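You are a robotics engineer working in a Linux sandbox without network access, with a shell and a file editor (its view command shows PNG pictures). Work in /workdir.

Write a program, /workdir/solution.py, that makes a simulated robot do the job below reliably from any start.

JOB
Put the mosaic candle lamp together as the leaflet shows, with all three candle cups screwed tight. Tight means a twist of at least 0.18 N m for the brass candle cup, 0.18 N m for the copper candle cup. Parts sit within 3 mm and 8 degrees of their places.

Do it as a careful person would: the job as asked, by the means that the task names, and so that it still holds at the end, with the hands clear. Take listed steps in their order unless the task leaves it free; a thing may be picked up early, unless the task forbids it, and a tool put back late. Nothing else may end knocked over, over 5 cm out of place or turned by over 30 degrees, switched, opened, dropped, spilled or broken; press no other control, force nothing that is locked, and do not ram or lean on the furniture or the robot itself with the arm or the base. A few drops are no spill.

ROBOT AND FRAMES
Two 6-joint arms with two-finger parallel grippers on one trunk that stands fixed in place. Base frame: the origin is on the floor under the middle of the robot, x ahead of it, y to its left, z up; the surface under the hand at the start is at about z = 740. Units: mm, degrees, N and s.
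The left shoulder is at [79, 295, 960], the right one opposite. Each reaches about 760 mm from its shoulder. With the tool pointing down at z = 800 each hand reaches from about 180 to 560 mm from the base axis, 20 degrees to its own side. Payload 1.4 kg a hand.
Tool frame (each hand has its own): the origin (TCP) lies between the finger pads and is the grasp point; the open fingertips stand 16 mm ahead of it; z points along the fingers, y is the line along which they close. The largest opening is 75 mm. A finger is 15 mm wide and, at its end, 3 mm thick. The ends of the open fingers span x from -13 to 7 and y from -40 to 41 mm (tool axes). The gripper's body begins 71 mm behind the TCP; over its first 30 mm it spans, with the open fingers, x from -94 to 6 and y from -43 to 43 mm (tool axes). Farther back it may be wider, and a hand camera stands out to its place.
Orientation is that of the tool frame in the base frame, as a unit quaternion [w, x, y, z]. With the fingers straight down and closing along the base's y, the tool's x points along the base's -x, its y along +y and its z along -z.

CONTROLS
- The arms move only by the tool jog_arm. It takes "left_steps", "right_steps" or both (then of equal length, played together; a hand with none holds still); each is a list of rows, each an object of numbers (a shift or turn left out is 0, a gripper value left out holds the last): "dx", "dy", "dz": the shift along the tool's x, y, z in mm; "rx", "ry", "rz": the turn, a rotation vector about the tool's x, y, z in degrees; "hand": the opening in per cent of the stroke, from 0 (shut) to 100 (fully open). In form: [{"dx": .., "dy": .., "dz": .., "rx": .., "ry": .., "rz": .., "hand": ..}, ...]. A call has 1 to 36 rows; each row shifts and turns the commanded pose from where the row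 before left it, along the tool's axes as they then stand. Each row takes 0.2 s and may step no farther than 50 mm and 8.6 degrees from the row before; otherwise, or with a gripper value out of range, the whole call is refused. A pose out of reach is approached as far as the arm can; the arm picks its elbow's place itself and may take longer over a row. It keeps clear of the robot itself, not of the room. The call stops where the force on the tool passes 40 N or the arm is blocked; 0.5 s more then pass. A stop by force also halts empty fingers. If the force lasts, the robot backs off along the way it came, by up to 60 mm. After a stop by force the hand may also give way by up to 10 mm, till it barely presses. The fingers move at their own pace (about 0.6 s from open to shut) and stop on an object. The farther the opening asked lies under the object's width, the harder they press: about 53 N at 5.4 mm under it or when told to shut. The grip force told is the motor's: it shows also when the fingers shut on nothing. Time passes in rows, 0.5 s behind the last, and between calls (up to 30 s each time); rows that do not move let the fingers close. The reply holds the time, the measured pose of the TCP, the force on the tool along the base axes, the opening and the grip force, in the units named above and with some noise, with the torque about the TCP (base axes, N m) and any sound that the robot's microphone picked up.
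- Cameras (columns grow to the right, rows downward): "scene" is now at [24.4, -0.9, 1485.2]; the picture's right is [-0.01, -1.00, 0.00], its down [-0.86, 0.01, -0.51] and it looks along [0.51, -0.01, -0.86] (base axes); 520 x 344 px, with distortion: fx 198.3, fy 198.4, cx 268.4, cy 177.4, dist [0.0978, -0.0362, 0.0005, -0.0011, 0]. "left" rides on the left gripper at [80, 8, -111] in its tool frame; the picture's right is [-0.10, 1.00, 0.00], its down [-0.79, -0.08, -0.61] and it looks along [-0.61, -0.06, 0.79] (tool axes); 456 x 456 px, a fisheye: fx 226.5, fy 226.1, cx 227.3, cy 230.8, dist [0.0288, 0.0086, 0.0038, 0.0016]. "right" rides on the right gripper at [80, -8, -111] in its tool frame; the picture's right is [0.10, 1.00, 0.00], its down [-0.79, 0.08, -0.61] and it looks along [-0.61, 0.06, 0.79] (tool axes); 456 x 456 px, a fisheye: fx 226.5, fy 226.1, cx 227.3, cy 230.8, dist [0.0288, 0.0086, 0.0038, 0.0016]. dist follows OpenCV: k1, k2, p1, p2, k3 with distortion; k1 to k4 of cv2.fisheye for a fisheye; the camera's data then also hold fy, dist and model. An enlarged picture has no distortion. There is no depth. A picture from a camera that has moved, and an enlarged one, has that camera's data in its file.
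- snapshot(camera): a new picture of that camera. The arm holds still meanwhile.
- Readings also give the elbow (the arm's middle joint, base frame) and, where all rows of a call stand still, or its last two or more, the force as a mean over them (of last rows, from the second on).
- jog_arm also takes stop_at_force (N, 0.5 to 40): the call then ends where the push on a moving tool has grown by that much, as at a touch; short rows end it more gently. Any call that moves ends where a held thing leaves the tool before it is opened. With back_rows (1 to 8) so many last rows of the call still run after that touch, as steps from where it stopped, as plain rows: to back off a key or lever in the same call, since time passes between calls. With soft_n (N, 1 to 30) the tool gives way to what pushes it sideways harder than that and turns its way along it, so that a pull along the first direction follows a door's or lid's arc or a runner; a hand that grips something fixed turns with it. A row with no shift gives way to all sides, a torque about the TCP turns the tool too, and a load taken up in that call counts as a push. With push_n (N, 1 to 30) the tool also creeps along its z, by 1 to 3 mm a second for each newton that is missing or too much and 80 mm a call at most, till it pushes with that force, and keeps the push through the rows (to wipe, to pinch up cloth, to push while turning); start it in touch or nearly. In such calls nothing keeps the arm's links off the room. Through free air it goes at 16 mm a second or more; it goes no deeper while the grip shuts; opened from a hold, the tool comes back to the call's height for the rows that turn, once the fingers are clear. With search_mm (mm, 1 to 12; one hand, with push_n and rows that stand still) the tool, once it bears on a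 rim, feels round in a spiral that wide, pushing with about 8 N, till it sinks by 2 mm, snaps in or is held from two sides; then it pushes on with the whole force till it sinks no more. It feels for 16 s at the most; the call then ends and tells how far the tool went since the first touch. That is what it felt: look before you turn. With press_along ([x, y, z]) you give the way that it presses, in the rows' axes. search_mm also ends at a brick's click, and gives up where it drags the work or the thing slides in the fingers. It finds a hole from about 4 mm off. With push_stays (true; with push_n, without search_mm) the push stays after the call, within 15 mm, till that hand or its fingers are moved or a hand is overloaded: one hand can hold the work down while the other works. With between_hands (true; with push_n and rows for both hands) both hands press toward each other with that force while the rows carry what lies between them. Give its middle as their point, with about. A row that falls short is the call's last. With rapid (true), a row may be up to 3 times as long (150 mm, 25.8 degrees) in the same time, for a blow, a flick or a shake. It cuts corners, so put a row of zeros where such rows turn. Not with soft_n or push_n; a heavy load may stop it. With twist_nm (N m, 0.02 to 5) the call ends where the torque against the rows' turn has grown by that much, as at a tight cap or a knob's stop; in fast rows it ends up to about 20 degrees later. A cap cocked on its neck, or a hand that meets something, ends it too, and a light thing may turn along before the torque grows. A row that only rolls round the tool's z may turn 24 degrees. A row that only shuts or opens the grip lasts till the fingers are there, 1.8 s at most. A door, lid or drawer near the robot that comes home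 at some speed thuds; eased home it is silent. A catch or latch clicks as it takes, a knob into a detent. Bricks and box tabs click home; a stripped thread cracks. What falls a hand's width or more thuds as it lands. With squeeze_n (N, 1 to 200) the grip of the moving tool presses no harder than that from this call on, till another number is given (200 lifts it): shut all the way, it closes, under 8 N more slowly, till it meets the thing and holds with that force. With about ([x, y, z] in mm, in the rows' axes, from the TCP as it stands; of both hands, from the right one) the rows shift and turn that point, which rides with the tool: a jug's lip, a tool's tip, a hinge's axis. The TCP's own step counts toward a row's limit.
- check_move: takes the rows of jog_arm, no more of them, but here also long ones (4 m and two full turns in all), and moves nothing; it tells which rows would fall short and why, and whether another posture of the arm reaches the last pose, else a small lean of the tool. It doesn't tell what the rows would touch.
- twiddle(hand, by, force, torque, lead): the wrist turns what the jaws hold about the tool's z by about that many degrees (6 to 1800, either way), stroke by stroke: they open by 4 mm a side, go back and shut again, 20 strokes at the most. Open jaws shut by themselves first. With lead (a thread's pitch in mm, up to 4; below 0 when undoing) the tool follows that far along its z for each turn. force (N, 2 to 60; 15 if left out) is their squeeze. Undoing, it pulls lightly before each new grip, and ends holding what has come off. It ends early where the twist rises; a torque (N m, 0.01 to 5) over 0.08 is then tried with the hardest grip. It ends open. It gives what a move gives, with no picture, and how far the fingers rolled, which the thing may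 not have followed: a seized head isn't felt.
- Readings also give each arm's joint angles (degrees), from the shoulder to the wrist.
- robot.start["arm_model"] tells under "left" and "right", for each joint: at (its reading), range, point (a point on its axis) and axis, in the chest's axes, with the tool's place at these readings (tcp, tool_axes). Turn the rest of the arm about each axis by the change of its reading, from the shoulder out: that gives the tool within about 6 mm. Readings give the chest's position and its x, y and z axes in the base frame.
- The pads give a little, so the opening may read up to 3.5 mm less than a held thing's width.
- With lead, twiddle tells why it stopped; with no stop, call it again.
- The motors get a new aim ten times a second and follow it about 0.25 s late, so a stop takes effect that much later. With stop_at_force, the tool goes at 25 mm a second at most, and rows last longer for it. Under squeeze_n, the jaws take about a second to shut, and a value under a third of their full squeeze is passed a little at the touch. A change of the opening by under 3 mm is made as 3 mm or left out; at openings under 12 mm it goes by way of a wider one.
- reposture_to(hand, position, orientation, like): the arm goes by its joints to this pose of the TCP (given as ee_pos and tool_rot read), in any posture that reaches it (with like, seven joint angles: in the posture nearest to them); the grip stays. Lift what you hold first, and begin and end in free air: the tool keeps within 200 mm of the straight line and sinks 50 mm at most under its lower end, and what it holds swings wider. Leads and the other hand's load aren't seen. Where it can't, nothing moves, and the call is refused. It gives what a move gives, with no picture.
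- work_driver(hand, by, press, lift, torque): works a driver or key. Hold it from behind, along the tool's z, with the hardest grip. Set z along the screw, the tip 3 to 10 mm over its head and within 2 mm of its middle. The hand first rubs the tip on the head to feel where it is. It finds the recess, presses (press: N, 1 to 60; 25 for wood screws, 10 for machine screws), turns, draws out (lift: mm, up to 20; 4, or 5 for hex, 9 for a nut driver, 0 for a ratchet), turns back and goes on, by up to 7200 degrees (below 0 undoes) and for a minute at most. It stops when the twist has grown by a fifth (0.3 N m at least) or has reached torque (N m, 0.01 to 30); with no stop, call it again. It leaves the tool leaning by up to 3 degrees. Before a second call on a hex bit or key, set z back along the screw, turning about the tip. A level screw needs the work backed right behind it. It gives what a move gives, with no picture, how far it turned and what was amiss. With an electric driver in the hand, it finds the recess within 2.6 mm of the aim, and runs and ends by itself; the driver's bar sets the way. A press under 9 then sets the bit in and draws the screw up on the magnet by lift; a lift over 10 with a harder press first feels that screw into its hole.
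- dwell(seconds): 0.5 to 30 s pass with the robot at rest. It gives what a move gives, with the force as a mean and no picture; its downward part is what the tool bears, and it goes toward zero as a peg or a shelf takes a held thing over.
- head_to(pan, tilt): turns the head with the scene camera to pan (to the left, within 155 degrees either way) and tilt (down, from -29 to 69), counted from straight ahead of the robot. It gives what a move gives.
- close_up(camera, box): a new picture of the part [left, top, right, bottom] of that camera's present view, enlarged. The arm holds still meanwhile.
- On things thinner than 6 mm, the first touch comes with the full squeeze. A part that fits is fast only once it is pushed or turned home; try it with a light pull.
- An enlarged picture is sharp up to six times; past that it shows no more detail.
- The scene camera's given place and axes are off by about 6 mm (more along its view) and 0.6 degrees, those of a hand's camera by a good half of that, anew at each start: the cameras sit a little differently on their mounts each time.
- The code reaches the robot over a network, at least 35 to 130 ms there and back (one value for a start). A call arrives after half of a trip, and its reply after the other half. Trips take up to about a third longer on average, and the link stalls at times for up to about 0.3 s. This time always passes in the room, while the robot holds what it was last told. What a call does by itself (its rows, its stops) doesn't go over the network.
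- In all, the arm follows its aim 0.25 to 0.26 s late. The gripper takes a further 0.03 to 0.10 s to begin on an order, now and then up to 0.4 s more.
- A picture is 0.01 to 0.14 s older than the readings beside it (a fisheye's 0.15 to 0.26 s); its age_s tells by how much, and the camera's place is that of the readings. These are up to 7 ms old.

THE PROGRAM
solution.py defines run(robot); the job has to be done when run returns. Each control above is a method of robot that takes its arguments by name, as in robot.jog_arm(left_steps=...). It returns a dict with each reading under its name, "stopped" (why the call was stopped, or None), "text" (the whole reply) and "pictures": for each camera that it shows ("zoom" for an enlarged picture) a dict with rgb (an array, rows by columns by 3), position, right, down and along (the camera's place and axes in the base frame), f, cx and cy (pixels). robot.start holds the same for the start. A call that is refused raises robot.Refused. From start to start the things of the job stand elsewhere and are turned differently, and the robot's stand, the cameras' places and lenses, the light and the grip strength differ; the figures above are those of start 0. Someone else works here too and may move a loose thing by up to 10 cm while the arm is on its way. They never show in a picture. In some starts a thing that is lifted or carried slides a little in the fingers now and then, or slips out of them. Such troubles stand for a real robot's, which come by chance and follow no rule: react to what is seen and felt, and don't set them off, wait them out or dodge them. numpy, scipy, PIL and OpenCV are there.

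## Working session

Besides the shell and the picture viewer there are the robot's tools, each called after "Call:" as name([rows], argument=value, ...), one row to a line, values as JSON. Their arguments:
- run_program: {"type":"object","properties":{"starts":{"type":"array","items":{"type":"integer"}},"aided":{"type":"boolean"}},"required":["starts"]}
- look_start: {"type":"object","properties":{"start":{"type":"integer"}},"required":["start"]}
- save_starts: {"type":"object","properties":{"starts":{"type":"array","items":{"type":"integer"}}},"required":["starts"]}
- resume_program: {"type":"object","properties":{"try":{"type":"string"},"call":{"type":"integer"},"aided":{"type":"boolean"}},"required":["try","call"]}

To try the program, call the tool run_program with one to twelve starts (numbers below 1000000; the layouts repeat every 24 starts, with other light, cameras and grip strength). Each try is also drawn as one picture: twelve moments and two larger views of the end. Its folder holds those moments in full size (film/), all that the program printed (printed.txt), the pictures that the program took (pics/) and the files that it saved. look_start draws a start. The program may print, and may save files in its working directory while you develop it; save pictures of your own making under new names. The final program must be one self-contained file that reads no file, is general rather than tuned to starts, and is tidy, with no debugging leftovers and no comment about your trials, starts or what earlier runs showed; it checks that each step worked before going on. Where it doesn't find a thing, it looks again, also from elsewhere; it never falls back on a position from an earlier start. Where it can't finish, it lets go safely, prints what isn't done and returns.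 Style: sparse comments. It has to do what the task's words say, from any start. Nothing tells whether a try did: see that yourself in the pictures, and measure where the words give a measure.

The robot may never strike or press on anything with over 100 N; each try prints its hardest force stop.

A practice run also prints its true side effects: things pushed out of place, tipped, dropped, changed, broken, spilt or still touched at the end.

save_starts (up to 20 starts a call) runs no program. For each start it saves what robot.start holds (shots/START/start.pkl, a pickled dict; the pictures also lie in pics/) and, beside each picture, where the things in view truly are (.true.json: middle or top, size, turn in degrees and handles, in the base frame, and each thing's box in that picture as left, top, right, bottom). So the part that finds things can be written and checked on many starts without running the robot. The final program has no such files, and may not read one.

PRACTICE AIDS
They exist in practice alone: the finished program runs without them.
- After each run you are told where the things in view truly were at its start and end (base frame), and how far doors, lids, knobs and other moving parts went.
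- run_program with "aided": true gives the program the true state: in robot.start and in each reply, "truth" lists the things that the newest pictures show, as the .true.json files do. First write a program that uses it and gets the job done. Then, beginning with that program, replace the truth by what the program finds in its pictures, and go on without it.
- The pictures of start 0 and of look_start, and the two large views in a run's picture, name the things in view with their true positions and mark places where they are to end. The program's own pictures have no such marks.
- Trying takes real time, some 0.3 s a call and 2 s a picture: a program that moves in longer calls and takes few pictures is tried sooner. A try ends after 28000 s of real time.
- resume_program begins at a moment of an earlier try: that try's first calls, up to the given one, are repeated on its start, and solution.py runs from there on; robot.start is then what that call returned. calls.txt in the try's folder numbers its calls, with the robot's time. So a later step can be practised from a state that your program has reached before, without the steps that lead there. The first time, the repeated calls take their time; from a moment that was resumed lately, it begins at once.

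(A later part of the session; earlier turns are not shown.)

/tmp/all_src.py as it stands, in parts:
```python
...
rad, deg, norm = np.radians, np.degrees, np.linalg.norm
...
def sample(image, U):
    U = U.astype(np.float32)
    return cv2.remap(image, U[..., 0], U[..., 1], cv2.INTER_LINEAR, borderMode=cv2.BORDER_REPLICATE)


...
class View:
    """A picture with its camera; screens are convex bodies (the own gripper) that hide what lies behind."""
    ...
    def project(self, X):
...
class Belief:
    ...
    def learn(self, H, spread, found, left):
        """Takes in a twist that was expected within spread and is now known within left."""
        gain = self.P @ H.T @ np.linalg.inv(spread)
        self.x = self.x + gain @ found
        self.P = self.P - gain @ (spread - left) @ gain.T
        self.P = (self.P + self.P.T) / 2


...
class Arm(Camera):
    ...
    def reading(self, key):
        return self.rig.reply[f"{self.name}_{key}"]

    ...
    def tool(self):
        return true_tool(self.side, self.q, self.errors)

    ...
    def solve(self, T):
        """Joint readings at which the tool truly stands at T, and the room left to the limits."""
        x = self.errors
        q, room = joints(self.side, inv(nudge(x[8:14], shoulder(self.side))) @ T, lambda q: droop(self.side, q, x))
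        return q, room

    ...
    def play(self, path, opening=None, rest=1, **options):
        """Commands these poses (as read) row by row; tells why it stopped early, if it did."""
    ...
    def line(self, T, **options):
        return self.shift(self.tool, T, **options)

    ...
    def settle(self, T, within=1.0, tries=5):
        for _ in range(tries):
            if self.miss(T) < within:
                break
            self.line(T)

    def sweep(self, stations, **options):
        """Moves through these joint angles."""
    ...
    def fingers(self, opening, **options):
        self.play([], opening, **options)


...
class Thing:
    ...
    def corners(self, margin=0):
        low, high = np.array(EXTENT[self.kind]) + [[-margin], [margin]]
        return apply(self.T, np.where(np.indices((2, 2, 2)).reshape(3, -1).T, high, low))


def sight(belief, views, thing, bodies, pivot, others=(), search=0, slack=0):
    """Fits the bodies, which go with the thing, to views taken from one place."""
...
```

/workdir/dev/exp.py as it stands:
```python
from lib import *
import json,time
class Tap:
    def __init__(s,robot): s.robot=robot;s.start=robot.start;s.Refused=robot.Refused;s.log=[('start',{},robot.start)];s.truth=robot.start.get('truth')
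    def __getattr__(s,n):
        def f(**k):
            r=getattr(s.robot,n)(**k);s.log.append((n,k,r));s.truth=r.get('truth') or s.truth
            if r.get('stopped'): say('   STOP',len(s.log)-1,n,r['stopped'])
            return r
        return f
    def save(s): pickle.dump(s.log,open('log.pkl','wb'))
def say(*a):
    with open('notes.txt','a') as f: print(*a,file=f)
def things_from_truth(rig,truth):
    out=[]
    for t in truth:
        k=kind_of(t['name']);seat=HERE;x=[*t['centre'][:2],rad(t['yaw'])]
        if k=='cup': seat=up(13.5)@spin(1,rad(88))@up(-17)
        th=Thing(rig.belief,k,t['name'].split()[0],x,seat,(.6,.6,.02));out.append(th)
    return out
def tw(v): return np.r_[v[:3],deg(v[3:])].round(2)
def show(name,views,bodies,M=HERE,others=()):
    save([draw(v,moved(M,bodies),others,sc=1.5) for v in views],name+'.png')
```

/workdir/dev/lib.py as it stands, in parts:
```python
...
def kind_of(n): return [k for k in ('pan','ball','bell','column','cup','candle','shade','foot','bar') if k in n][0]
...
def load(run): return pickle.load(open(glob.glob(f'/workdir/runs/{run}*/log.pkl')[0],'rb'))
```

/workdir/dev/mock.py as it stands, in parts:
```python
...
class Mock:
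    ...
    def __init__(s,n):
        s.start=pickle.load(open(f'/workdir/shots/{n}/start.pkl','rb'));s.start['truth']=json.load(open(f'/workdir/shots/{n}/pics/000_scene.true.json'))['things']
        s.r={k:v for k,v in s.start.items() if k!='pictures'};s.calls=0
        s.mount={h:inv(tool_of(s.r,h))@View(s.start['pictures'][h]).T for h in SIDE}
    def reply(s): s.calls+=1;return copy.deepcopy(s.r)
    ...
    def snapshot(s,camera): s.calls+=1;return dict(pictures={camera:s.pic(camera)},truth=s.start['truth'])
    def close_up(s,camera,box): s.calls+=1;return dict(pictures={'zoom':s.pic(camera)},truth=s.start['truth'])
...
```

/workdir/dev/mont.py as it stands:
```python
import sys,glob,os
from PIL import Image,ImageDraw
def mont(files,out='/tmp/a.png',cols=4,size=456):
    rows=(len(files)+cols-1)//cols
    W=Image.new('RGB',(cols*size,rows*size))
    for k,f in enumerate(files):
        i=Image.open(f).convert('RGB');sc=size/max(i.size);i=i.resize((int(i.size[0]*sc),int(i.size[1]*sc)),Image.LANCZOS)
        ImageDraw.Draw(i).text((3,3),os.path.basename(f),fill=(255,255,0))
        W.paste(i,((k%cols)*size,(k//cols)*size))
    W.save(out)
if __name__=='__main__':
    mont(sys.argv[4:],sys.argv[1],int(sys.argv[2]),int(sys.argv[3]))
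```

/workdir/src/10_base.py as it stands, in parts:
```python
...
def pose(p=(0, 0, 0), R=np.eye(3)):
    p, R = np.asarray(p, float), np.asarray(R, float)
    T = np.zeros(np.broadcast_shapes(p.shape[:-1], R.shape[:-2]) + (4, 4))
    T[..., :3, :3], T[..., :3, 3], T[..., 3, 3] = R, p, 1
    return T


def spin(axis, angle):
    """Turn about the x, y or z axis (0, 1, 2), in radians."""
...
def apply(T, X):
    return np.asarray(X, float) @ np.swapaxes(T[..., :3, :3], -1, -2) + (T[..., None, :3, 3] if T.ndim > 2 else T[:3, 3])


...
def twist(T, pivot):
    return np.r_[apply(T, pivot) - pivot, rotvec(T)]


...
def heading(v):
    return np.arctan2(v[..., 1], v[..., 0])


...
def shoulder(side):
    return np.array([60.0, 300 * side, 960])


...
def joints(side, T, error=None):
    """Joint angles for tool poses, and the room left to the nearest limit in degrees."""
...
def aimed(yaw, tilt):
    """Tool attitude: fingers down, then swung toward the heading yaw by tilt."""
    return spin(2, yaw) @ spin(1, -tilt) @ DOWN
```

```bash
cd /workdir/runs/010_start3; cat notes.txt; python3 ../../dev/mont.py /tmp/a.png 4 450 a0.png a1.png a2.png b0.png b1.png b2.png b3.png held.png
```

```text
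look a0 0.93 [-15.15  -9.8   -2.63  -0.47   4.83  -0.35]
look a1 0.90 [ 2.66 -6.11 -1.56  0.    0.67 -3.2 ]
look a2 0.83 [ 0.25 -0.33  1.33 -0.1   0.02  0.15]
look b0 0.98 [ 1.27 -2.02 -3.31 -0.04 -0.15 -0.04]
look b1 0.88 [ 0.67  1.77  1.73  0.29  0.16 -0.19]
look b2 0.89 [ 2.11 -0.21 -1.85  0.1  -0.11  0.  ]
0 seen [-2.03 -0.13  0.87 -0.15  0.02 -0.04] 0.87
[[ 0.32 -1.01  0.16  0.47 -0.29 -0.14]
 [ 1.02  1.59 -0.25  0.33 -0.3  -0.23]
 [ 0.01  1.26  0.03  0.3   0.04 -0.23]
 [ 0.15  0.56  0.25  0.16  0.27 -0.26]
 [ 0.25  0.14  0.18  0.2   0.1  -0.21]]
1 seen [-1.08 -0.31  1.03 -0.09 -0.02 -0.  ] 0.86
[[-0.28  0.63  0.63  0.01 -0.1   0.25]
 [ 0.76  0.54 -0.04 -0.09  0.14  0.23]
 [-2.15 -1.14 -1.61 -0.32  0.48  0.05]
 [-1.16 -0.52 -1.49 -0.18  0.07  0.12]
 [ 0.36 -0.28 -0.64 -0.15 -0.09  0.09]]
2 seen [-2.82  0.77  0.81 -0.13  0.05 -0.02] 0.85
[[ 0.13 -1.04  0.6  -0.05 -0.16  0.07]
 [ 0.53 -0.52  0.63 -0.06 -0.14 -0.02]
 [ 0.41 -0.01  0.75 -0.04 -0.12 -0.09]
 [-0.82  0.07 -0.52 -0.04 -0.12 -0.09]
 [ 2.45  0.02 -0.14 -0.04 -0.12 -0.09]]
3 seen [-2.3   0.36  1.24 -0.11 -0.02 -0.01] 0.87
[[-3.46 -1.29 -1.94 -0.18  0.83  0.39]
 [ 0.05  0.73  0.14  0.04 -0.17  0.13]
 [ 0.86  0.13 -0.11  0.08 -0.3   0.03]
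 [ 0.03  0.63  0.37  0.06 -0.11 -0.09]
 [ 0.48  0.14  0.67 -0.11 -0.12 -0.18]]
4 seen [-2.29  0.24  0.74 -0.13  0.02 -0.03] 0.87
[[ 1.92 -0.24  0.37  0.02 -0.07 -0.34]
 [ 0.1  -0.36  0.02 -0.09  0.19 -0.44]
 [-0.2  -0.07  0.12 -0.04 -0.05 -0.07]
 [-0.29  0.03  0.1  -0.04 -0.08  0.08]
 [ 0.71  0.25  0.02  0.03 -0.17  0.13]]
5 seen [-1.93 -0.55  0.79 -0.07 -0.01 -0.01] 0.86
[[-0.73  0.75 -0.41  0.04  0.25 -0.17]
 [-0.1   0.25  0.27  0.05  0.02  0.11]
 [ 0.61 -0.05  0.42  0.11  0.11  0.13]
 [-1.93 -0.1  -0.58  0.03  0.17  0.14]
 [ 1.04  0.07  0.39 -0.02 -0.07  0.09]]
6 seen [-2.18  1.19  1.16 -0.15 -0.03 -0.  ] 0.87
[[-1.21 -0.43 -0.63  0.12 -0.06  0.51]
 [-0.71 -0.31 -0.66  0.02  0.13 -0.03]
 [-0.72 -0.2  -0.44  0.02  0.16 -0.19]
 [ 1.13  0.35  0.48  0.03 -0.05 -0.  ]
 [ 0.61  0.85  0.49  0.04 -0.05 -0.  ]]
7 seen [-2.02  1.34  1.29 -0.16 -0.03  0.  ] 0.86
[[ 0.53  0.12  0.14  0.04 -0.05 -0.  ]
 [-0.59 -0.42 -0.51  0.02  0.13 -0.03]
 [-0.38 -0.73 -0.42  0.02  0.13 -0.03]
 [-0.36 -0.21 -0.35 -0.06  0.16  0.14]
 [ 0.62  0.32  0.45  0.05 -0.03 -0.07]]
8 seen [-2.93  0.39  0.37 -0.12  0.04 -0.03] 0.86
[[-0.81 -0.15  0.92  0.06 -0.03 -0.07]
 [ 0.52 -0.33  1.36  0.08 -0.18 -0.11]
 [ 0.89  0.6   0.96  0.18 -0.43 -0.09]
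 [ 1.63  1.23  0.66  0.03 -0.49  0.06]
 [ 0.54  0.5  -0.1  -0.12  0.11 -0.04]]
9 seen [-1.17 -0.46  1.23 -0.13 -0.05 -0.01] 0.87
[[-0.98  0.04 -2.26 -0.13  0.55 -0.19]
 [-0.57 -0.37 -1.68 -0.03  0.47 -0.12]
 [-0.58  0.36  0.2   0.02  0.13 -0.03]
 [-0.47 -0.15  0.19  0.02  0.13 -0.03]
 [-0.47 -0.15  0.48  0.02  0.13 -0.03]]
look b3 0.87 [-1.21 -0.48  1.02 -0.11 -0.04 -0.02]
at grasp [-0.03  1.02  0.73  0.3  -0.1   0.34] [-0.1, 0.5, 8.8]
gap 39.3 60.1 [2.2, 0.8, 5.2] [ 0.73 -2.23 -2.67 -1.35 -0.22 -0.38]
gap 39.3 [1.1, 0.6, -1.9]
held 0.7702459842315602 [ 1.49 -0.52  1.31 -1.28  0.06 -0.01]
[{'name': 'brass bell', 'centre': [395.0, -124.0, 786.0], 'size': [42.0, 42.0, 26.0], 'yaw': 2.0, 'tilt': 2, 'foot_top_z': [772.0, 800.0]}] [ 391.99 -124.59  786.85]
```

View /tmp/a.png

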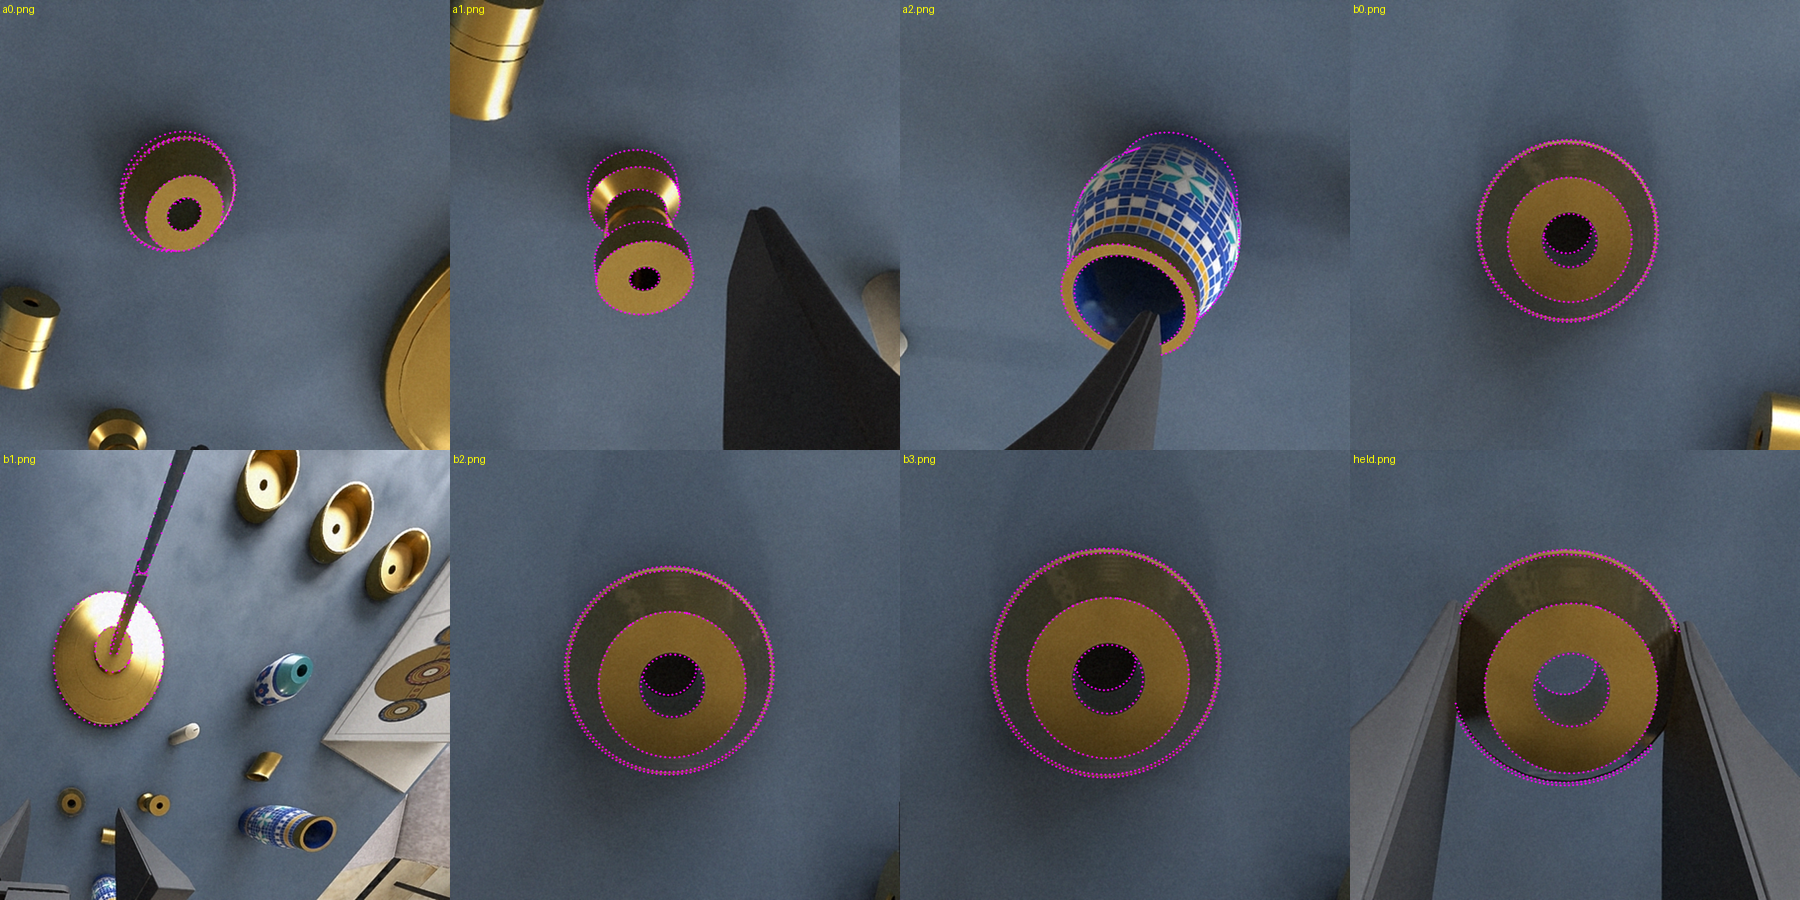

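```bash
cd /workdir; cat >> dev/exp.py <<'E'
def freeze(rig,th,name='state'):
    tap=rig.robot;rig.robot=None;pickle.dump((rig,th),open(name+'.pkl','wb'));rig.robot=tap;say('FROZEN',name,'at call',len(tap.log)-1)
def thaw(tap,path):
    rig,th=pickle.load(open(path,'rb'));rig.robot=tap;return rig,th
class X:
    def __init__(s,rig,th): s.rig,s.th,s.b,s.tap=rig,th,rig.belief,rig.robot
    def near(s,kind,p=(0,0)): return min([t for t in s.th if t.kind==kind],key=lambda t:norm(t.T[:2,3]-p))
    def look(s,arm,t,name,search=0,bodies=None,pts=None,pivot=None,learn=True):
        v=arm.close_up(t.corners(search+4) if pts is None else pts);B=bodies or t.bodies
        oth=[x for o in s.th if o is not t and (bodies is None or o.carrier is not t) for x in o.bodies]
        f=sight(s.b,[v],t,B,t.middle if pivot is None else pivot,oth,search);show(name,[v],B,f.M,oth)
        say('look',name,'%.2f'%f.match,tw(f.lesson[2]),'sd',tw(np.sqrt(np.diag(f.cov))))
        if f.match>.4 and learn: s.b.learn(*f.lesson)
        return f
    def held(s,arm,t,name,sd=(2,2,2,.03,.03,.03)):
        v=arm.close_up(t.corners(5));f=Fit([v],t.bodies,t.middle,sd,4);show(name,[v],t.bodies,f.M);say('held',name,'%.2f'%f.match,tw(twist(f.M,t.middle)))
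        if f.match>.4: t.seat=inv(arm.tool)@f.M@t.T
    def go(s,arm,T):
        q,room=arm.solve(T);assert room>1,(room,deg(q));arm.sweep([q])
    def truth(s,k): return [(t['centre'],t['yaw'],t['tilt']) for t in s.tap.truth if k in t['name']]
    def state(s,arm,T,tag=''): say(tag,'miss',tw(twist(arm.tool@inv(T),T[:3,3])),'F',arm.reading('wrist_force'),arm.reading('ft_torque'),'gap',arm.gap)
E
cat > solution.py <<'E'
import sys; sys.path.insert(0,'/workdir/dev')
from exp import *
def run(robot):
    tap=Tap(robot);rig=Rig(tap);b=rig.belief;L,R=rig.arms
    th=things_from_truth(rig,tap.truth);x=X(rig,th);foot=th[0];bell=x.near('bell')
    try:
        L.line(up(30)@L.tool);x.go(L,pose([230,480,1050])@aimed(rad(45),rad(20)))
        rad0=lambda p:heading(p-shoulder(-1))
        x.go(R,pose([400,-200,960])@aimed(rad(20),0))
        for i,t in enumerate([t for t in th if t.kind in('bell','column','shade') and t.T[0,3]>380 and t.T[0,3]<560]): x.look(R,t,f'a{i}',25 if i==0 else 8)
        G=bell.T@up(0);yaw=rad0(G[:3,3])+rad(100);G=pose(G[:3,3]+[0,0,20])@aimed(yaw,rad(-20))
        x.go(R,up(150)@G);x.look(R,bell,'b0',10)
        R.line(up(45)@G,rest=3);x.look(R,bell,'b2',5)
        G=pose(bell.T[:3,3]+[0,0,20])@aimed(yaw,rad(-20))
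        R.settle(up(45)@G);R.line(G,pace=10);x.state(R,G,'at grasp')
        R.fingers(0);x.state(R,G,'shut')
        bell.seat=inv(R.tool)@bell.T;bell.carrier=R
        R.line(up(200)@G,rest=3);x.held(R,bell,'h0')
        yaw=rad0(foot.T[:3,3])+rad(112)
        def hand(T):
            G=T@inv(bell.seat);return T@spin(2,yaw-heading(-G[:3,0]))@inv(bell.seat)
        x.go(R,hand(pose([0,0,0])@foot.T@up(200)));x.look(R,foot,'f0',5)
        R.line(hand(foot.T@up(180)),rest=3);x.look(R,foot,'f1',3);x.held(R,bell,'h1')
        for i in range(3):
            R.line(hand(foot.T@up(178-i)),rest=2);x.look(R,foot,f'f{i+2}',0,pivot=apply(foot.T,[0,0,172]));x.state(R,hand(foot.T@up(178-i)))
            say(x.truth('bell'),bell.middle,foot.T[:3,3])
        v=R.close_up(bell.corners(0));show('thru',[v],foot.bodies,others=bell.bodies)
        freeze(rig,th)
        for z in (168,160,140,120,114,108,100,80,60,40,30,26):
            T=hand(foot.T@up(z));s=R.line(T,pace=8,stop_at_force=12);x.state(R,T,z)
            if s: break
        v=R.snapshot();say(x.truth('bell'),x.truth('foot'))
        R.fingers(60);v=R.snapshot();say(x.truth('bell'),x.truth('foot'))
    finally: tap.save()
E
python3 dev/mock.py 3
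```

```text
3 41
```

Call:
run_program(starts=[3], aided=true)

```text
start 3: the program ran to its end; ended at 40 s after 38 calls; force stops 0; side effects: none; picture: runs/011_start3/film.png
truly, at the start (base frame, mm): lamp foot middle [365.0, 64.0, 826.0], turned -66.0 degrees; brass bell middle [394.0, -120.0, 753.0], turned 3.0 degrees; painted ball middle [577.0, 135.0, 762.0], turned -16.0 degrees; arm bar middle [420.0, 420.0, 752.0], turned 169.0 degrees; brass column middle [503.0, -72.0, 762.0], turned -124.0 degrees; drip pan middle [550.0, 303.0, 746.0], turned -149.0 degrees; short candle middle [649.0, -326.0, 761.0], turned -90.0 degrees; blue mosaic shade middle [686.0, -25.0, 780.0], turned 2.0 degrees; drip pan middle [447.0, 292.0, 746.0], turned 169.0 degrees; short candle middle [445.0, -370.0, 761.0], turned -3.0 degrees; blue mosaic shade middle [511.0, -233.0, 780.0], turned -2.0 degrees; drip pan middle [643.0, 308.0, 746.0], turned 176.0 degrees; short candle middle [495.0, 27.0, 761.0], turned -115.0 degrees; red mosaic shade middle [273.0, -326.0, 780.0], turned -57.0 degrees; brass candle cup middle [634.0, 45.0, 754.0], turned 88.0 degrees; brass candle cup middle [474.0, -143.0, 754.0], turned -166.0 degrees
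truly, at the end (base frame, mm): lamp foot middle [365.0, 64.0, 826.0], turned -66.0 degrees; brass bell middle [365.0, 64.0, 785.0], turned 38.0 degrees; painted ball middle [577.0, 135.0, 762.0], turned -16.0 degrees; arm bar middle [420.0, 420.0, 752.0], turned 169.0 degrees; brass column middle [503.0, -72.0, 762.0], turned -124.0 degrees; drip pan middle [550.0, 303.0, 746.0], turned -149.0 degrees; short candle middle [649.0, -326.0, 761.0], turned -90.0 degrees; blue mosaic shade middle [686.0, -25.0, 780.0], turned 2.0 degrees; drip pan middle [447.0, 292.0, 746.0], turned 169.0 degrees; short candle middle [445.0, -370.0, 761.0], turned -3.0 degrees; blue mosaic shade middle [511.0, -233.0, 780.0], turned -2.0 degrees; drip pan middle [643.0, 308.0, 746.0], turned 176.0 degrees; short candle middle [495.0, 27.0, 761.0], turned -115.0 degrees; red mosaic shade middle [273.0, -326.0, 780.0], turned -57.0 degrees; brass candle cup middle [634.0, 45.0, 754.0], turned 88.0 degrees; brass candle cup middle [474.0, -143.0, 754.0], turned -166.0 degrees
```

```bash
cd /workdir/runs/011_start3; cat notes.txt; python3 ../../dev/mont.py /tmp/a.png 3 500 h0.png f0.png f1.png f4.png thru.png $(ls pics/*right.png | tail -1)
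```

```text
look a0 0.93 [-15.1   -9.79  -2.47  -0.47   4.79  -0.33] sd [0.15 0.3  0.94 0.45 0.43 2.12]
look a1 0.88 [ 2.76 -6.22 -1.45  0.02  0.69 -3.27] sd [0.48 0.38 0.81 0.22 0.23 1.3 ]
look a2 0.84 [ 0.28 -0.3   1.31 -0.09  0.01  0.16] sd [0.35 0.08 0.56 0.14 0.16 1.2 ]
look b0 0.97 [-1.36 -1.92 -2.61 -0.2  -0.32 -0.11] sd [0.06 0.05 0.46 0.24 0.25 1.19]
look b2 0.92 [ 0.86 -0.1  -0.62 -0.05 -0.12 -0.04] sd [0.05 0.04 0.24 0.19 0.18 1.19]
at grasp miss [-1.35 -1.4   0.57 -0.87  0.36  0.34] F [-2.5, 0.2, 3.8] [0.11, -0.04, 0.07] gap 74.9
shut miss [ 0.22 -1.43  0.51 -0.64 -0.27  0.17] F [-0.3, 1.1, 3.9] [0.01, 0.1, -0.06] gap 40.3
held h0 0.76 [-0.82 -0.71  1.18  0.52 -0.08 -0.01]
look f0 0.80 [ 1.98 -1.42  1.2   0.05 -0.09 -0.04] sd [0.59 0.38 0.97 0.28 0.3  1.18]
look f1 0.85 [ 0.2  -0.49  0.53  0.08 -0.   -0.01] sd [0.59 0.5  0.97 0.3  0.3  1.18]
held h1 0.74 [ 0.53  0.04 -0.03 -0.45  0.06  0.01]
look f2 0.87 [-0.53  0.06  1.06  0.23 -0.29 -0.02] sd [0.6  0.7  0.88 0.25 0.22 1.19]
 miss [ 0.62 -0.16 -7.27 -0.99  0.34 -0.11] F [2.0, 4.3, -0.5] [-0.02, 0.0, 0.01] gap 40.3
[([367.0, 64.0, 922.0], 37.0, 1)] [365.71  63.57 923.74] [365.13  63.84 740.  ]
look f3 0.88 [-0.56  0.15  0.68  0.16 -0.19 -0.02] sd [0.55 0.68 0.83 0.23 0.2  1.19]
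 miss [ 0.85 -0.65 -0.08 -0.12 -0.07  0.11] F [1.9, 2.5, -1.0] [-0.05, 0.02, 0.0] gap 40.3
[([367.0, 64.0, 930.0], 37.0, 1)] [365.95  63.25 929.92] [365.09  63.91 740.  ]
look f4 0.91 [-1.03  0.2   0.33  0.07 -0.06 -0.02] sd [0.48 0.53 0.8  0.19 0.19 1.18]
 miss [ 0.91 -0.27 -0.05 -0.22  0.01  0.22] F [2.3, 3.5, 0.0] [-0.05, 0.06, 0.01] gap 40.3
[([367.0, 63.0, 929.0], 37.0, 1)] [365.94  63.67 928.95] [365.03  63.97 740.  ]
FROZEN state at call 27
168 miss [-0.08 -0.5  -0.26 -0.01 -0.01  0.39] F [2.1, 3.5, -0.2] [-0.03, 0.0, 0.0] gap 40.3
160 miss [ 0.56  1.12  3.55  0.31 -0.41  0.21] F [-2.0, -2.7, -1.1] [-0.01, 0.05, -0.01] gap 40.3
140 miss [-0.08 -0.68  0.67 -0.07 -0.12  0.02] F [1.1, -0.2, 1.1] [-0.02, 0.02, 0.01] gap 40.3
120 miss [ 0.51 -0.16  0.4   0.07 -0.14 -0.07] F [-0.6, 0.4, 0.0] [-0.04, 0.02, 0.02] gap 40.3
114 miss [ 0.15 -0.32  0.5  -0.13  0.02 -0.11] F [-1.3, -1.0, -0.4] [-0.03, -0.03, 0.07] gap 40.3
108 miss [ 0.97 -1.1   2.18 -0.39 -0.17 -0.16] F [-1.5, 1.2, 4.4] [0.0, 0.06, 0.05] gap 40.3
100 miss [ 0.75 -1.28  7.39 -0.74 -1.84  0.11] F [-5.9, 0.7, 13.4] [-0.05, 0.1, 0.0] gap 39.9
   STOP 35 jog_arm stopped in row 3 (right hand): the force on the tool changed by as much as was asked; the commanded pose now lies on the row's line, as far along as the tool got
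80 miss [ 1.57 -1.1  28.5  -1.27 -3.25  0.34] F [-3.3, 0.0, 4.1] [0.0, -0.03, -0.01] gap 39.3
[([367.0, 64.0, 864.0], 43.0, 4)] [([365.0, 64.0, 826.0], -66.0, 0)]
[([365.0, 64.0, 785.0], 38.0, 0)] [([365.0, 64.0, 826.0], -66.0, 0)]
```

View /tmp/a.png

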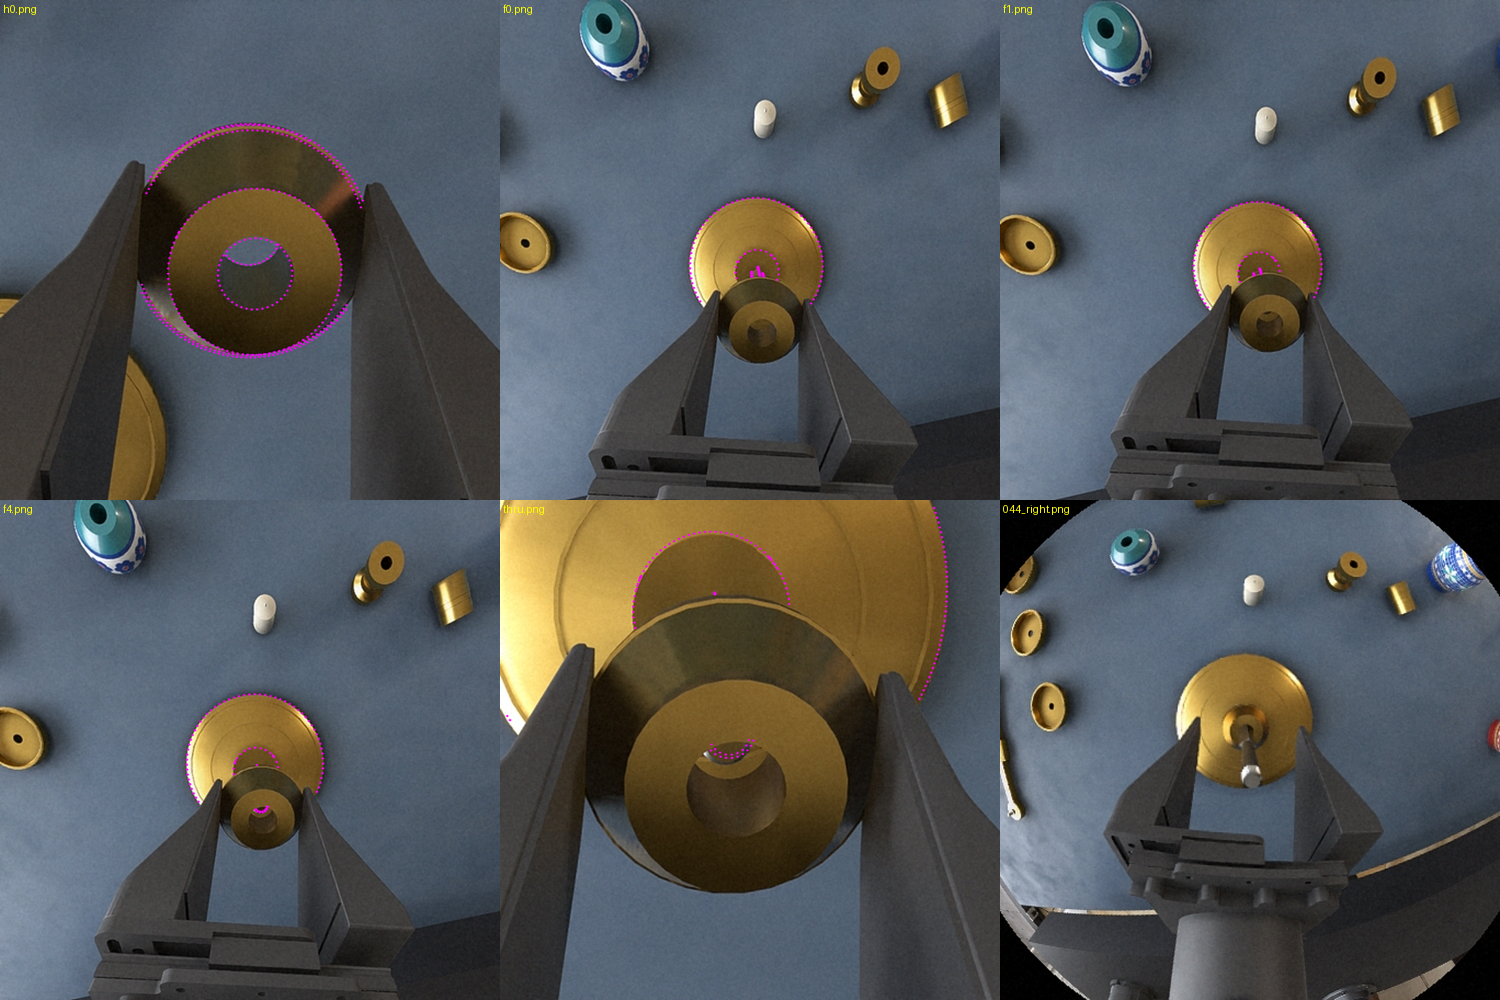

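```bash
cd /workdir; cat > solution.py <<'E'
import sys; sys.path.insert(0,'/workdir/dev')
from exp import *
def run(robot):
    tap=Tap(robot);rig,th=thaw(tap,'/workdir/runs/011_start3/state.pkl');b=rig.belief;L,R=rig.arms
    x=X(rig,th);foot=th[0];bell=x.near('bell')
    try:
        yaw=heading(foot.T[:3,3]-shoulder(-1))+rad(112)
        def hand(T):
            G=T@inv(bell.seat);return T@spin(2,yaw-heading(-G[:3,0]))@inv(bell.seat)
        def where(): return (inv(foot.T)@bell.T)[:3,3].round(2)
        for z in (168,150,130): R.line(hand(foot.T@up(z)),pace=8,rest=2)
        for k,(dx,dy) in enumerate([(1.5,0),(0,1.5),(-1.5,0),(0,-1.5),(1,1)]):
            T=hand(pose([dx,dy,0])@foot.T@up(117));R.line(T,pace=8,rest=2);R.line(T,rest=2);say(k,'above',where())
            t0=rig.reply['time']
            R.play([],rest=[5,10,3,5,5][k],push_n=[6,6,3,10,6][k],search_mm=[3,3,3,3,5][k],press_along=list(-R.tool[2,:3]))
            say('  ',where(),'t',rig.reply['time']-t0,rig.reply['stopped'],[l for l in rig.reply['text'].split('\n') if ':' not in l or not l.startswith(('left','right','chest','head','time'))]);x.state(R,T)
            x.held(R,bell,f'h{k}')
            R.line(hand(foot.T@up(125)),pace=8,rest=2)
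    finally: tap.save()
E
python3 - <<'E'
import pickle
L=pickle.load(open('/workdir/runs/011_start3/log.pkl','rb'))
print(L[-2][2]['text'][:200],[k for k in L[-2][2]])
E
```

```text
time: 40.0
left_ee_pos: [229.7, 479.6, 1052.1]
left_tool_rot: [0.154, -0.374, 0.912, 0.074]
left_wrist_force: [-0.7, -0.4, 0.1]
left_mean force: [0.17, 0.05, -0.28]
left_ft_torque: [-0.02, 0.0, -0.02] ['stopped', 'text', 'time', 'left_ee_pos', 'left_tool_rot', 'left_wrist_force', 'left_mean force', 'left_ft_torque', 'left_finger_gap', 'left_grip_force', 'left_joint angles', 'left_elbow', 'right_ee_pos', 'right_tool_rot', 'right_wrist_force', 'right_mean force', 'right_ft_torque', 'right_finger_gap', 'right_grip_force', 'right_joint angles', 'right_elbow', "right joints allow a turn about the tool's z of", 'chest position', 'chest axes', 'head pan, tilt', 'truth', 'pictures']
```

Call:
resume_program(try="011_start3", call=27, aided=true)

```text
start 3: the program ran to its end; ended at 136 s after 28 calls; force stops 0; side effects: candle bell is still touched; picture: runs/012_start3/film.png
truly, at the start (base frame, mm): lamp foot middle [365.0, 64.0, 826.0], turned -66.0 degrees; brass bell middle [394.0, -120.0, 753.0], turned 3.0 degrees; painted ball middle [577.0, 135.0, 762.0], turned -16.0 degrees; arm bar middle [420.0, 420.0, 752.0], turned 169.0 degrees; brass column middle [503.0, -72.0, 762.0], turned -124.0 degrees; drip pan middle [550.0, 303.0, 746.0], turned -149.0 degrees; short candle middle [649.0, -326.0, 761.0], turned -90.0 degrees; blue mosaic shade middle [686.0, -25.0, 780.0], turned 2.0 degrees; drip pan middle [447.0, 292.0, 746.0], turned 169.0 degrees; short candle middle [445.0, -370.0, 761.0], turned -3.0 degrees; blue mosaic shade middle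 [511.0, -233.0, 780.0], turned -2.0 degrees; drip pan middle [643.0, 308.0, 746.0], turned 176.0 degrees; short candle middle [495.0, 27.0, 761.0], turned -115.0 degrees; red mosaic shade middle [273.0, -326.0, 780.0], turned -57.0 degrees; brass candle cup middle [634.0, 45.0, 754.0], turned 88.0 degrees; brass candle cup middle [474.0, -143.0, 754.0], turned -166.0 degrees
truly, at the end (base frame, mm): lamp foot middle [365.0, 64.0, 826.0], turned -66.0 degrees; brass bell middle [365.0, 63.0, 865.0], turned 48.0 degrees; painted ball middle [577.0, 135.0, 762.0], turned -16.0 degrees; arm bar middle [420.0, 420.0, 752.0], turned 169.0 degrees; brass column middle [503.0, -72.0, 762.0], turned -124.0 degrees; drip pan middle [550.0, 303.0, 746.0], turned -149.0 degrees; short candle middle [649.0, -326.0, 761.0], turned -90.0 degrees; blue mosaic shade middle [686.0, -25.0, 780.0], turned 2.0 degrees; drip pan middle [447.0, 292.0, 746.0], turned 169.0 degrees; short candle middle [445.0, -370.0, 761.0], turned -3.0 degrees; blue mosaic shade middle [511.0, -233.0, 780.0], turned -2.0 degrees; drip pan middle [643.0, 308.0, 746.0], turned 176.0 degrees; short candle middle [495.0, 27.0, 761.0], turned -115.0 degrees; red mosaic shade middle [273.0, -326.0, 780.0], turned -57.0 degrees; brass candle cup middle [634.0, 45.0, 754.0], turned 88.0 degrees; brass candle cup middle [474.0, -143.0, 754.0], turned -166.0 degrees
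```

```bash
cd /workdir/runs/012*; cat notes.txt; head -c 600 calls.txt
```

```text
0 above [  0.67   1.43 115.98]
   [-0.48 -3.44 39.63] t 13.399999999999999 None ['the right tool went since the first touch: [-2.3, 0.2, -71.1]']
 miss [ -5.07  -1.21 -77.36   0.74  -0.68  -0.29] F [0.7, -1.0, 1.8] [0.0, -0.04, 0.0] gap 39.9
held h0 0.67 [0.67 0.78 1.36 0.95 3.25 0.05]
1 above [ -0.12  -0.33 117.38]
   [ 0.06 -1.91 50.21] t 15.000000000000007 None ['the right tool went since the first touch: [-1.7, 1.7, -62.5]']
 miss [ -2.65  -2.75 -66.85   1.37  -2.92  -0.03] F [0.2, 0.5, 2.3] [-0.02, 0.05, -0.01] gap 39.6
held h1 0.57 [ 0.04 -0.23  0.17  1.45  4.57  0.18]
2 above [  0.02  -2.72 116.68]
   [-1.86 -2.97 63.52] t 17.39999999999999 None ['the right tool went since the first touch: [-1.7, 2.0, -48.8]']
 miss [ -2.87   0.7  -53.53  -0.56  -2.89  -1.3 ] F [0.4, -0.8, 2.9] [0.0, -0.01, -0.01] gap 39.3
held h2 0.46 [ 0.21  0.13  0.34  0.27  2.77 -0.02]
3 above [  0.12  -1.67 116.67]
   [ 0.73 -0.49 43.2 ] t 12.599999999999994 None []
 miss [ -0.33   0.29 -73.82   1.09  -0.63   0.7 ] F [-1.1, 1.7, 1.4] [-0.01, 0.01, 0.03] gap 39.3
held h3 0.52 [-0.09 -0.34 -0.4  -0.49  0.07 -0.  ]
4 above [ -0.11   1.58 119.38]
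   [-2.07 -2.35 48.21] t 16.89999999999999 None ['the right tool went since the first touch: [-1.9, -0.9, -63.9]']
 miss [ -4.52  -0.17 -68.83   0.46  -1.68  -1.26] F [0.7, -0.3, 1.8] [-0.01, -0.05, 0.0] gap 38.3
held h4 0.44 [-0.38 -0.05  0.11  1.83  3.34  0.08]
1 1.2 s jog_arm
2 3.8 s jog_arm
3 5.6 s jog_arm
4 5.7 s close_up
5 5.9 s close_up
6 6.1 s close_up
7 10.4 s jog_arm
8 10.5 s close_up
9 12.8 s jog_arm
10 12.9 s close_up
11 14.0 s jog_arm
12 15.8 s jog_arm
13 17.0 s jog_arm
14 19.8 s jog_arm
15 19.9 s close_up
16 22.4 s jog_arm
17 22.5 s close_up
18 23.9 s jog_arm
19 24.0 s close_up
20 24.2 s close_up
21 25.5 s jog_arm
22 25.6 s close_up
23 26.8 s jog_arm
24 26.9 s close_up
25 28.1 s jog_arm
26 28.2 s close_up
27 28.4 s close_up
28 29.8 s jog_arm
29 31.4 s jog_arm
30 33.1 s jog_arm
31 34.5 s jog_arm
32 35.7 s jog_arm
33 49.1 s jog_arm
34 49.2 
```

```bash
cd /workdir; cat > /tmp/m.py <<'E'
import sys; sys.path.insert(0,'/workdir/dev')
from lib import *
ims=[]
xs,ys=np.meshgrid(np.arange(1150,50,-4.),np.arange(800,-800,-4.),indexing='ij')
for n in range(20):
    s=pickle.load(open(f'/workdir/shots/{n}/start.pkl','rb'));v=View(s['pictures']['scene'])
    U=v.project(np.stack([xs,ys,0*xs+740],-1));im=sample(v.rgb,U).copy()
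    for x in range(200,1100,200): im[(1150-x)//4,::4]=(255,255,0)
    for y in range(-600,700,200): im[::4,(800-y)//4]=(255,255,0)
    cv2.putText(im,str(n),(5,20),0,.7,(255,0,255),2);ims.append(im)
save(ims,'/tmp/a.png',5)
E
python3 /tmp/m.py
```

```text
(no output)
```

View /tmp/a.png

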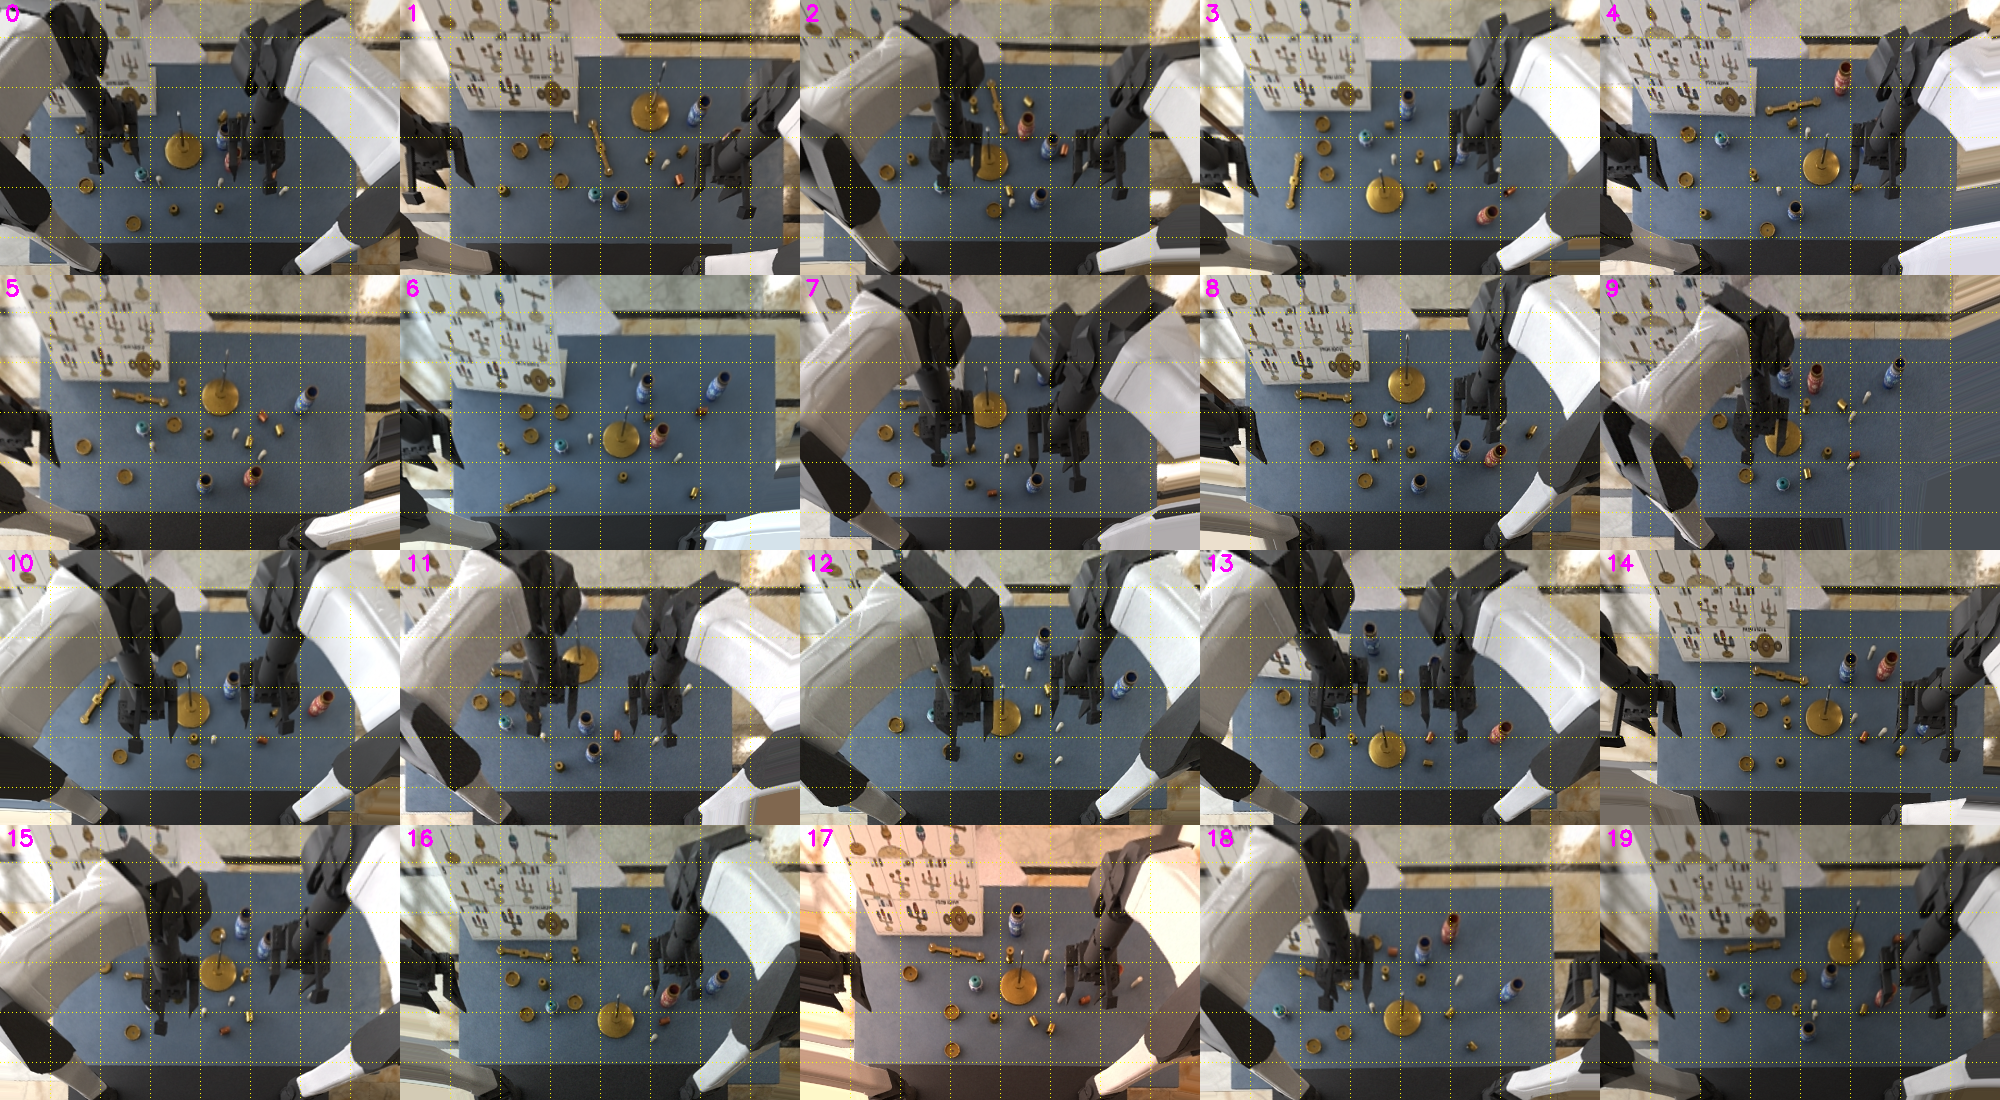

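```bash
cd /workdir; cat > /tmp/m.py <<'E'
import sys,json; sys.path.insert(0,'/workdir/dev')
from lib import *
tilts=rad(np.arange(-40,51,5.))
def best(p,yaws,tilts):
    Y,T=np.meshgrid(yaws,tilts);P=pose(p)@aimed(Y.ravel(),T.ravel())
    return max(joints(s,P)[1].max() for s in (1,-1))
for n in range(20):
    th={}
    for f in glob.glob(f'/workdir/shots/{n}/pics/*.true.json'):
        for t in json.load(open(f))['things']: th[(t['name'],tuple(t['centre']))]=t
    s=f'{n}:'
    for t in th.values():
        k=kind_of(t['name']);p=np.r_[t['centre'][:2],760];y=rad(t['yaw']);d=min(norm((p-shoulder(s_))[:2]) for s_ in (1,-1))
        if k=='bar':
            a=np.array([np.cos(y),np.sin(y),0])
            s+=' BAR d%d hub %.0f arm %.0f disc %.0f |'%(d,best(p,[y,y+np.pi],tilts),max(best(p+a*u,[y,y+np.pi],tilts) for u in(-70,70)),max(best(p+a*u,np.r_[y+rad([-30,0,30]),y+np.pi+rad([-30,0,30])],tilts) for u in(-95,95)))
        elif k=='cup': s+=' cup d%d %.0f/%.0f'%(d,best(p,[y,y+np.pi],tilts),best(p,[y+np.pi/2,y-np.pi/2],tilts))
        elif d>640: s+=' %s d%d %.0f'%(k,d,best(p+[0,0,{'shade':30,'candle':15,'foot':120}.get(k,0)],rad(np.arange(0,360,10.)),rad(np.arange(0,{'shade':61,'foot':75}.get(k,51),5.))))
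    print(s,len(th))
E
python3 /tmp/m.py
```

```text
0: BAR d583 hub -359 arm -320 disc 38 | cup d648 -55/24 cup d628 -128/36 16
1: BAR d569 hub 65 arm 72 disc 74 | cup d471 67/64 cup d442 66/68 16
2: BAR d724 hub -53 arm 32 disc 45 | column d682 12 cup d408 67/74 cup d697 -38/-770 16
3: BAR d379 hub 65 arm 72 disc 74 | shade d683 34 cup d628 -355/42 cup d442 71/49 16
4: BAR d701 hub -688 arm -516 disc 14 | shade d735 -117 cup d633 27/24 cup d339 54/59 16
5: BAR d577 hub -348 arm -327 disc 40 | column d647 38 cup d451 74/47 cup d414 70/55 16
6: BAR d198 hub 47 arm 51 disc 69 | candle d704 -107 cup d223 49/47 cup d517 20/72 16
7: BAR d574 hub -304 arm -273 disc 43 | candle d709 -145 shade d684 34 cup d426 70/67 cup d500 32/73 16
8: foot d688 44 BAR d581 hub -358 arm -326 disc 39 | cup d395 65/65 cup d477 74/36 16
9: BAR d485 hub 73 arm 69 disc 68 | shade d709 16 shade d669 42 shade d689 31 cup d584 57/24 cup d401 66/73 16
10: BAR d498 hub 62 arm 63 disc 71 | pan d644 39 candle d723 -265 cup d596 -64/56 cup d432 55/69 16
11: foot d660 57 BAR d582 hub -297 arm -259 disc 39 | cup d489 73/49 cup d465 45/72 16
12: BAR d616 hub -565 arm -536 disc 16 | shade d671 41 shade d653 50 cup d520 71/18 cup d452 73/50 16
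13: BAR d521 hub 20 arm 23 disc 55 | shade d711 12 candle d641 41 cup d454 69/63 cup d302 68/64 16
14: BAR d615 hub -294 arm -12 disc 41 | candle d659 31 cup d527 64/59 cup d296 58/56 16
15: BAR d485 hub 37 arm 43 disc 63 | pan d674 20 shade d662 46 cup d332 60/59 cup d498 64/60 16
16: BAR d573 hub -245 arm -204 disc 44 | cup d693 -686/-31 cup d496 44/73 16
17: BAR d587 hub -438 arm -250 disc 35 | shade d705 20 cup d287 54/56 cup d342 60/71 16
18: BAR d482 hub 44 arm 50 disc 66 | pan d649 37 shade d648 52 cup d205 49/48 cup d349 60/62 16
19: BAR d608 hub -367 arm -386 disc 33 | cup d350 62/61 cup d479 73/50 16
```

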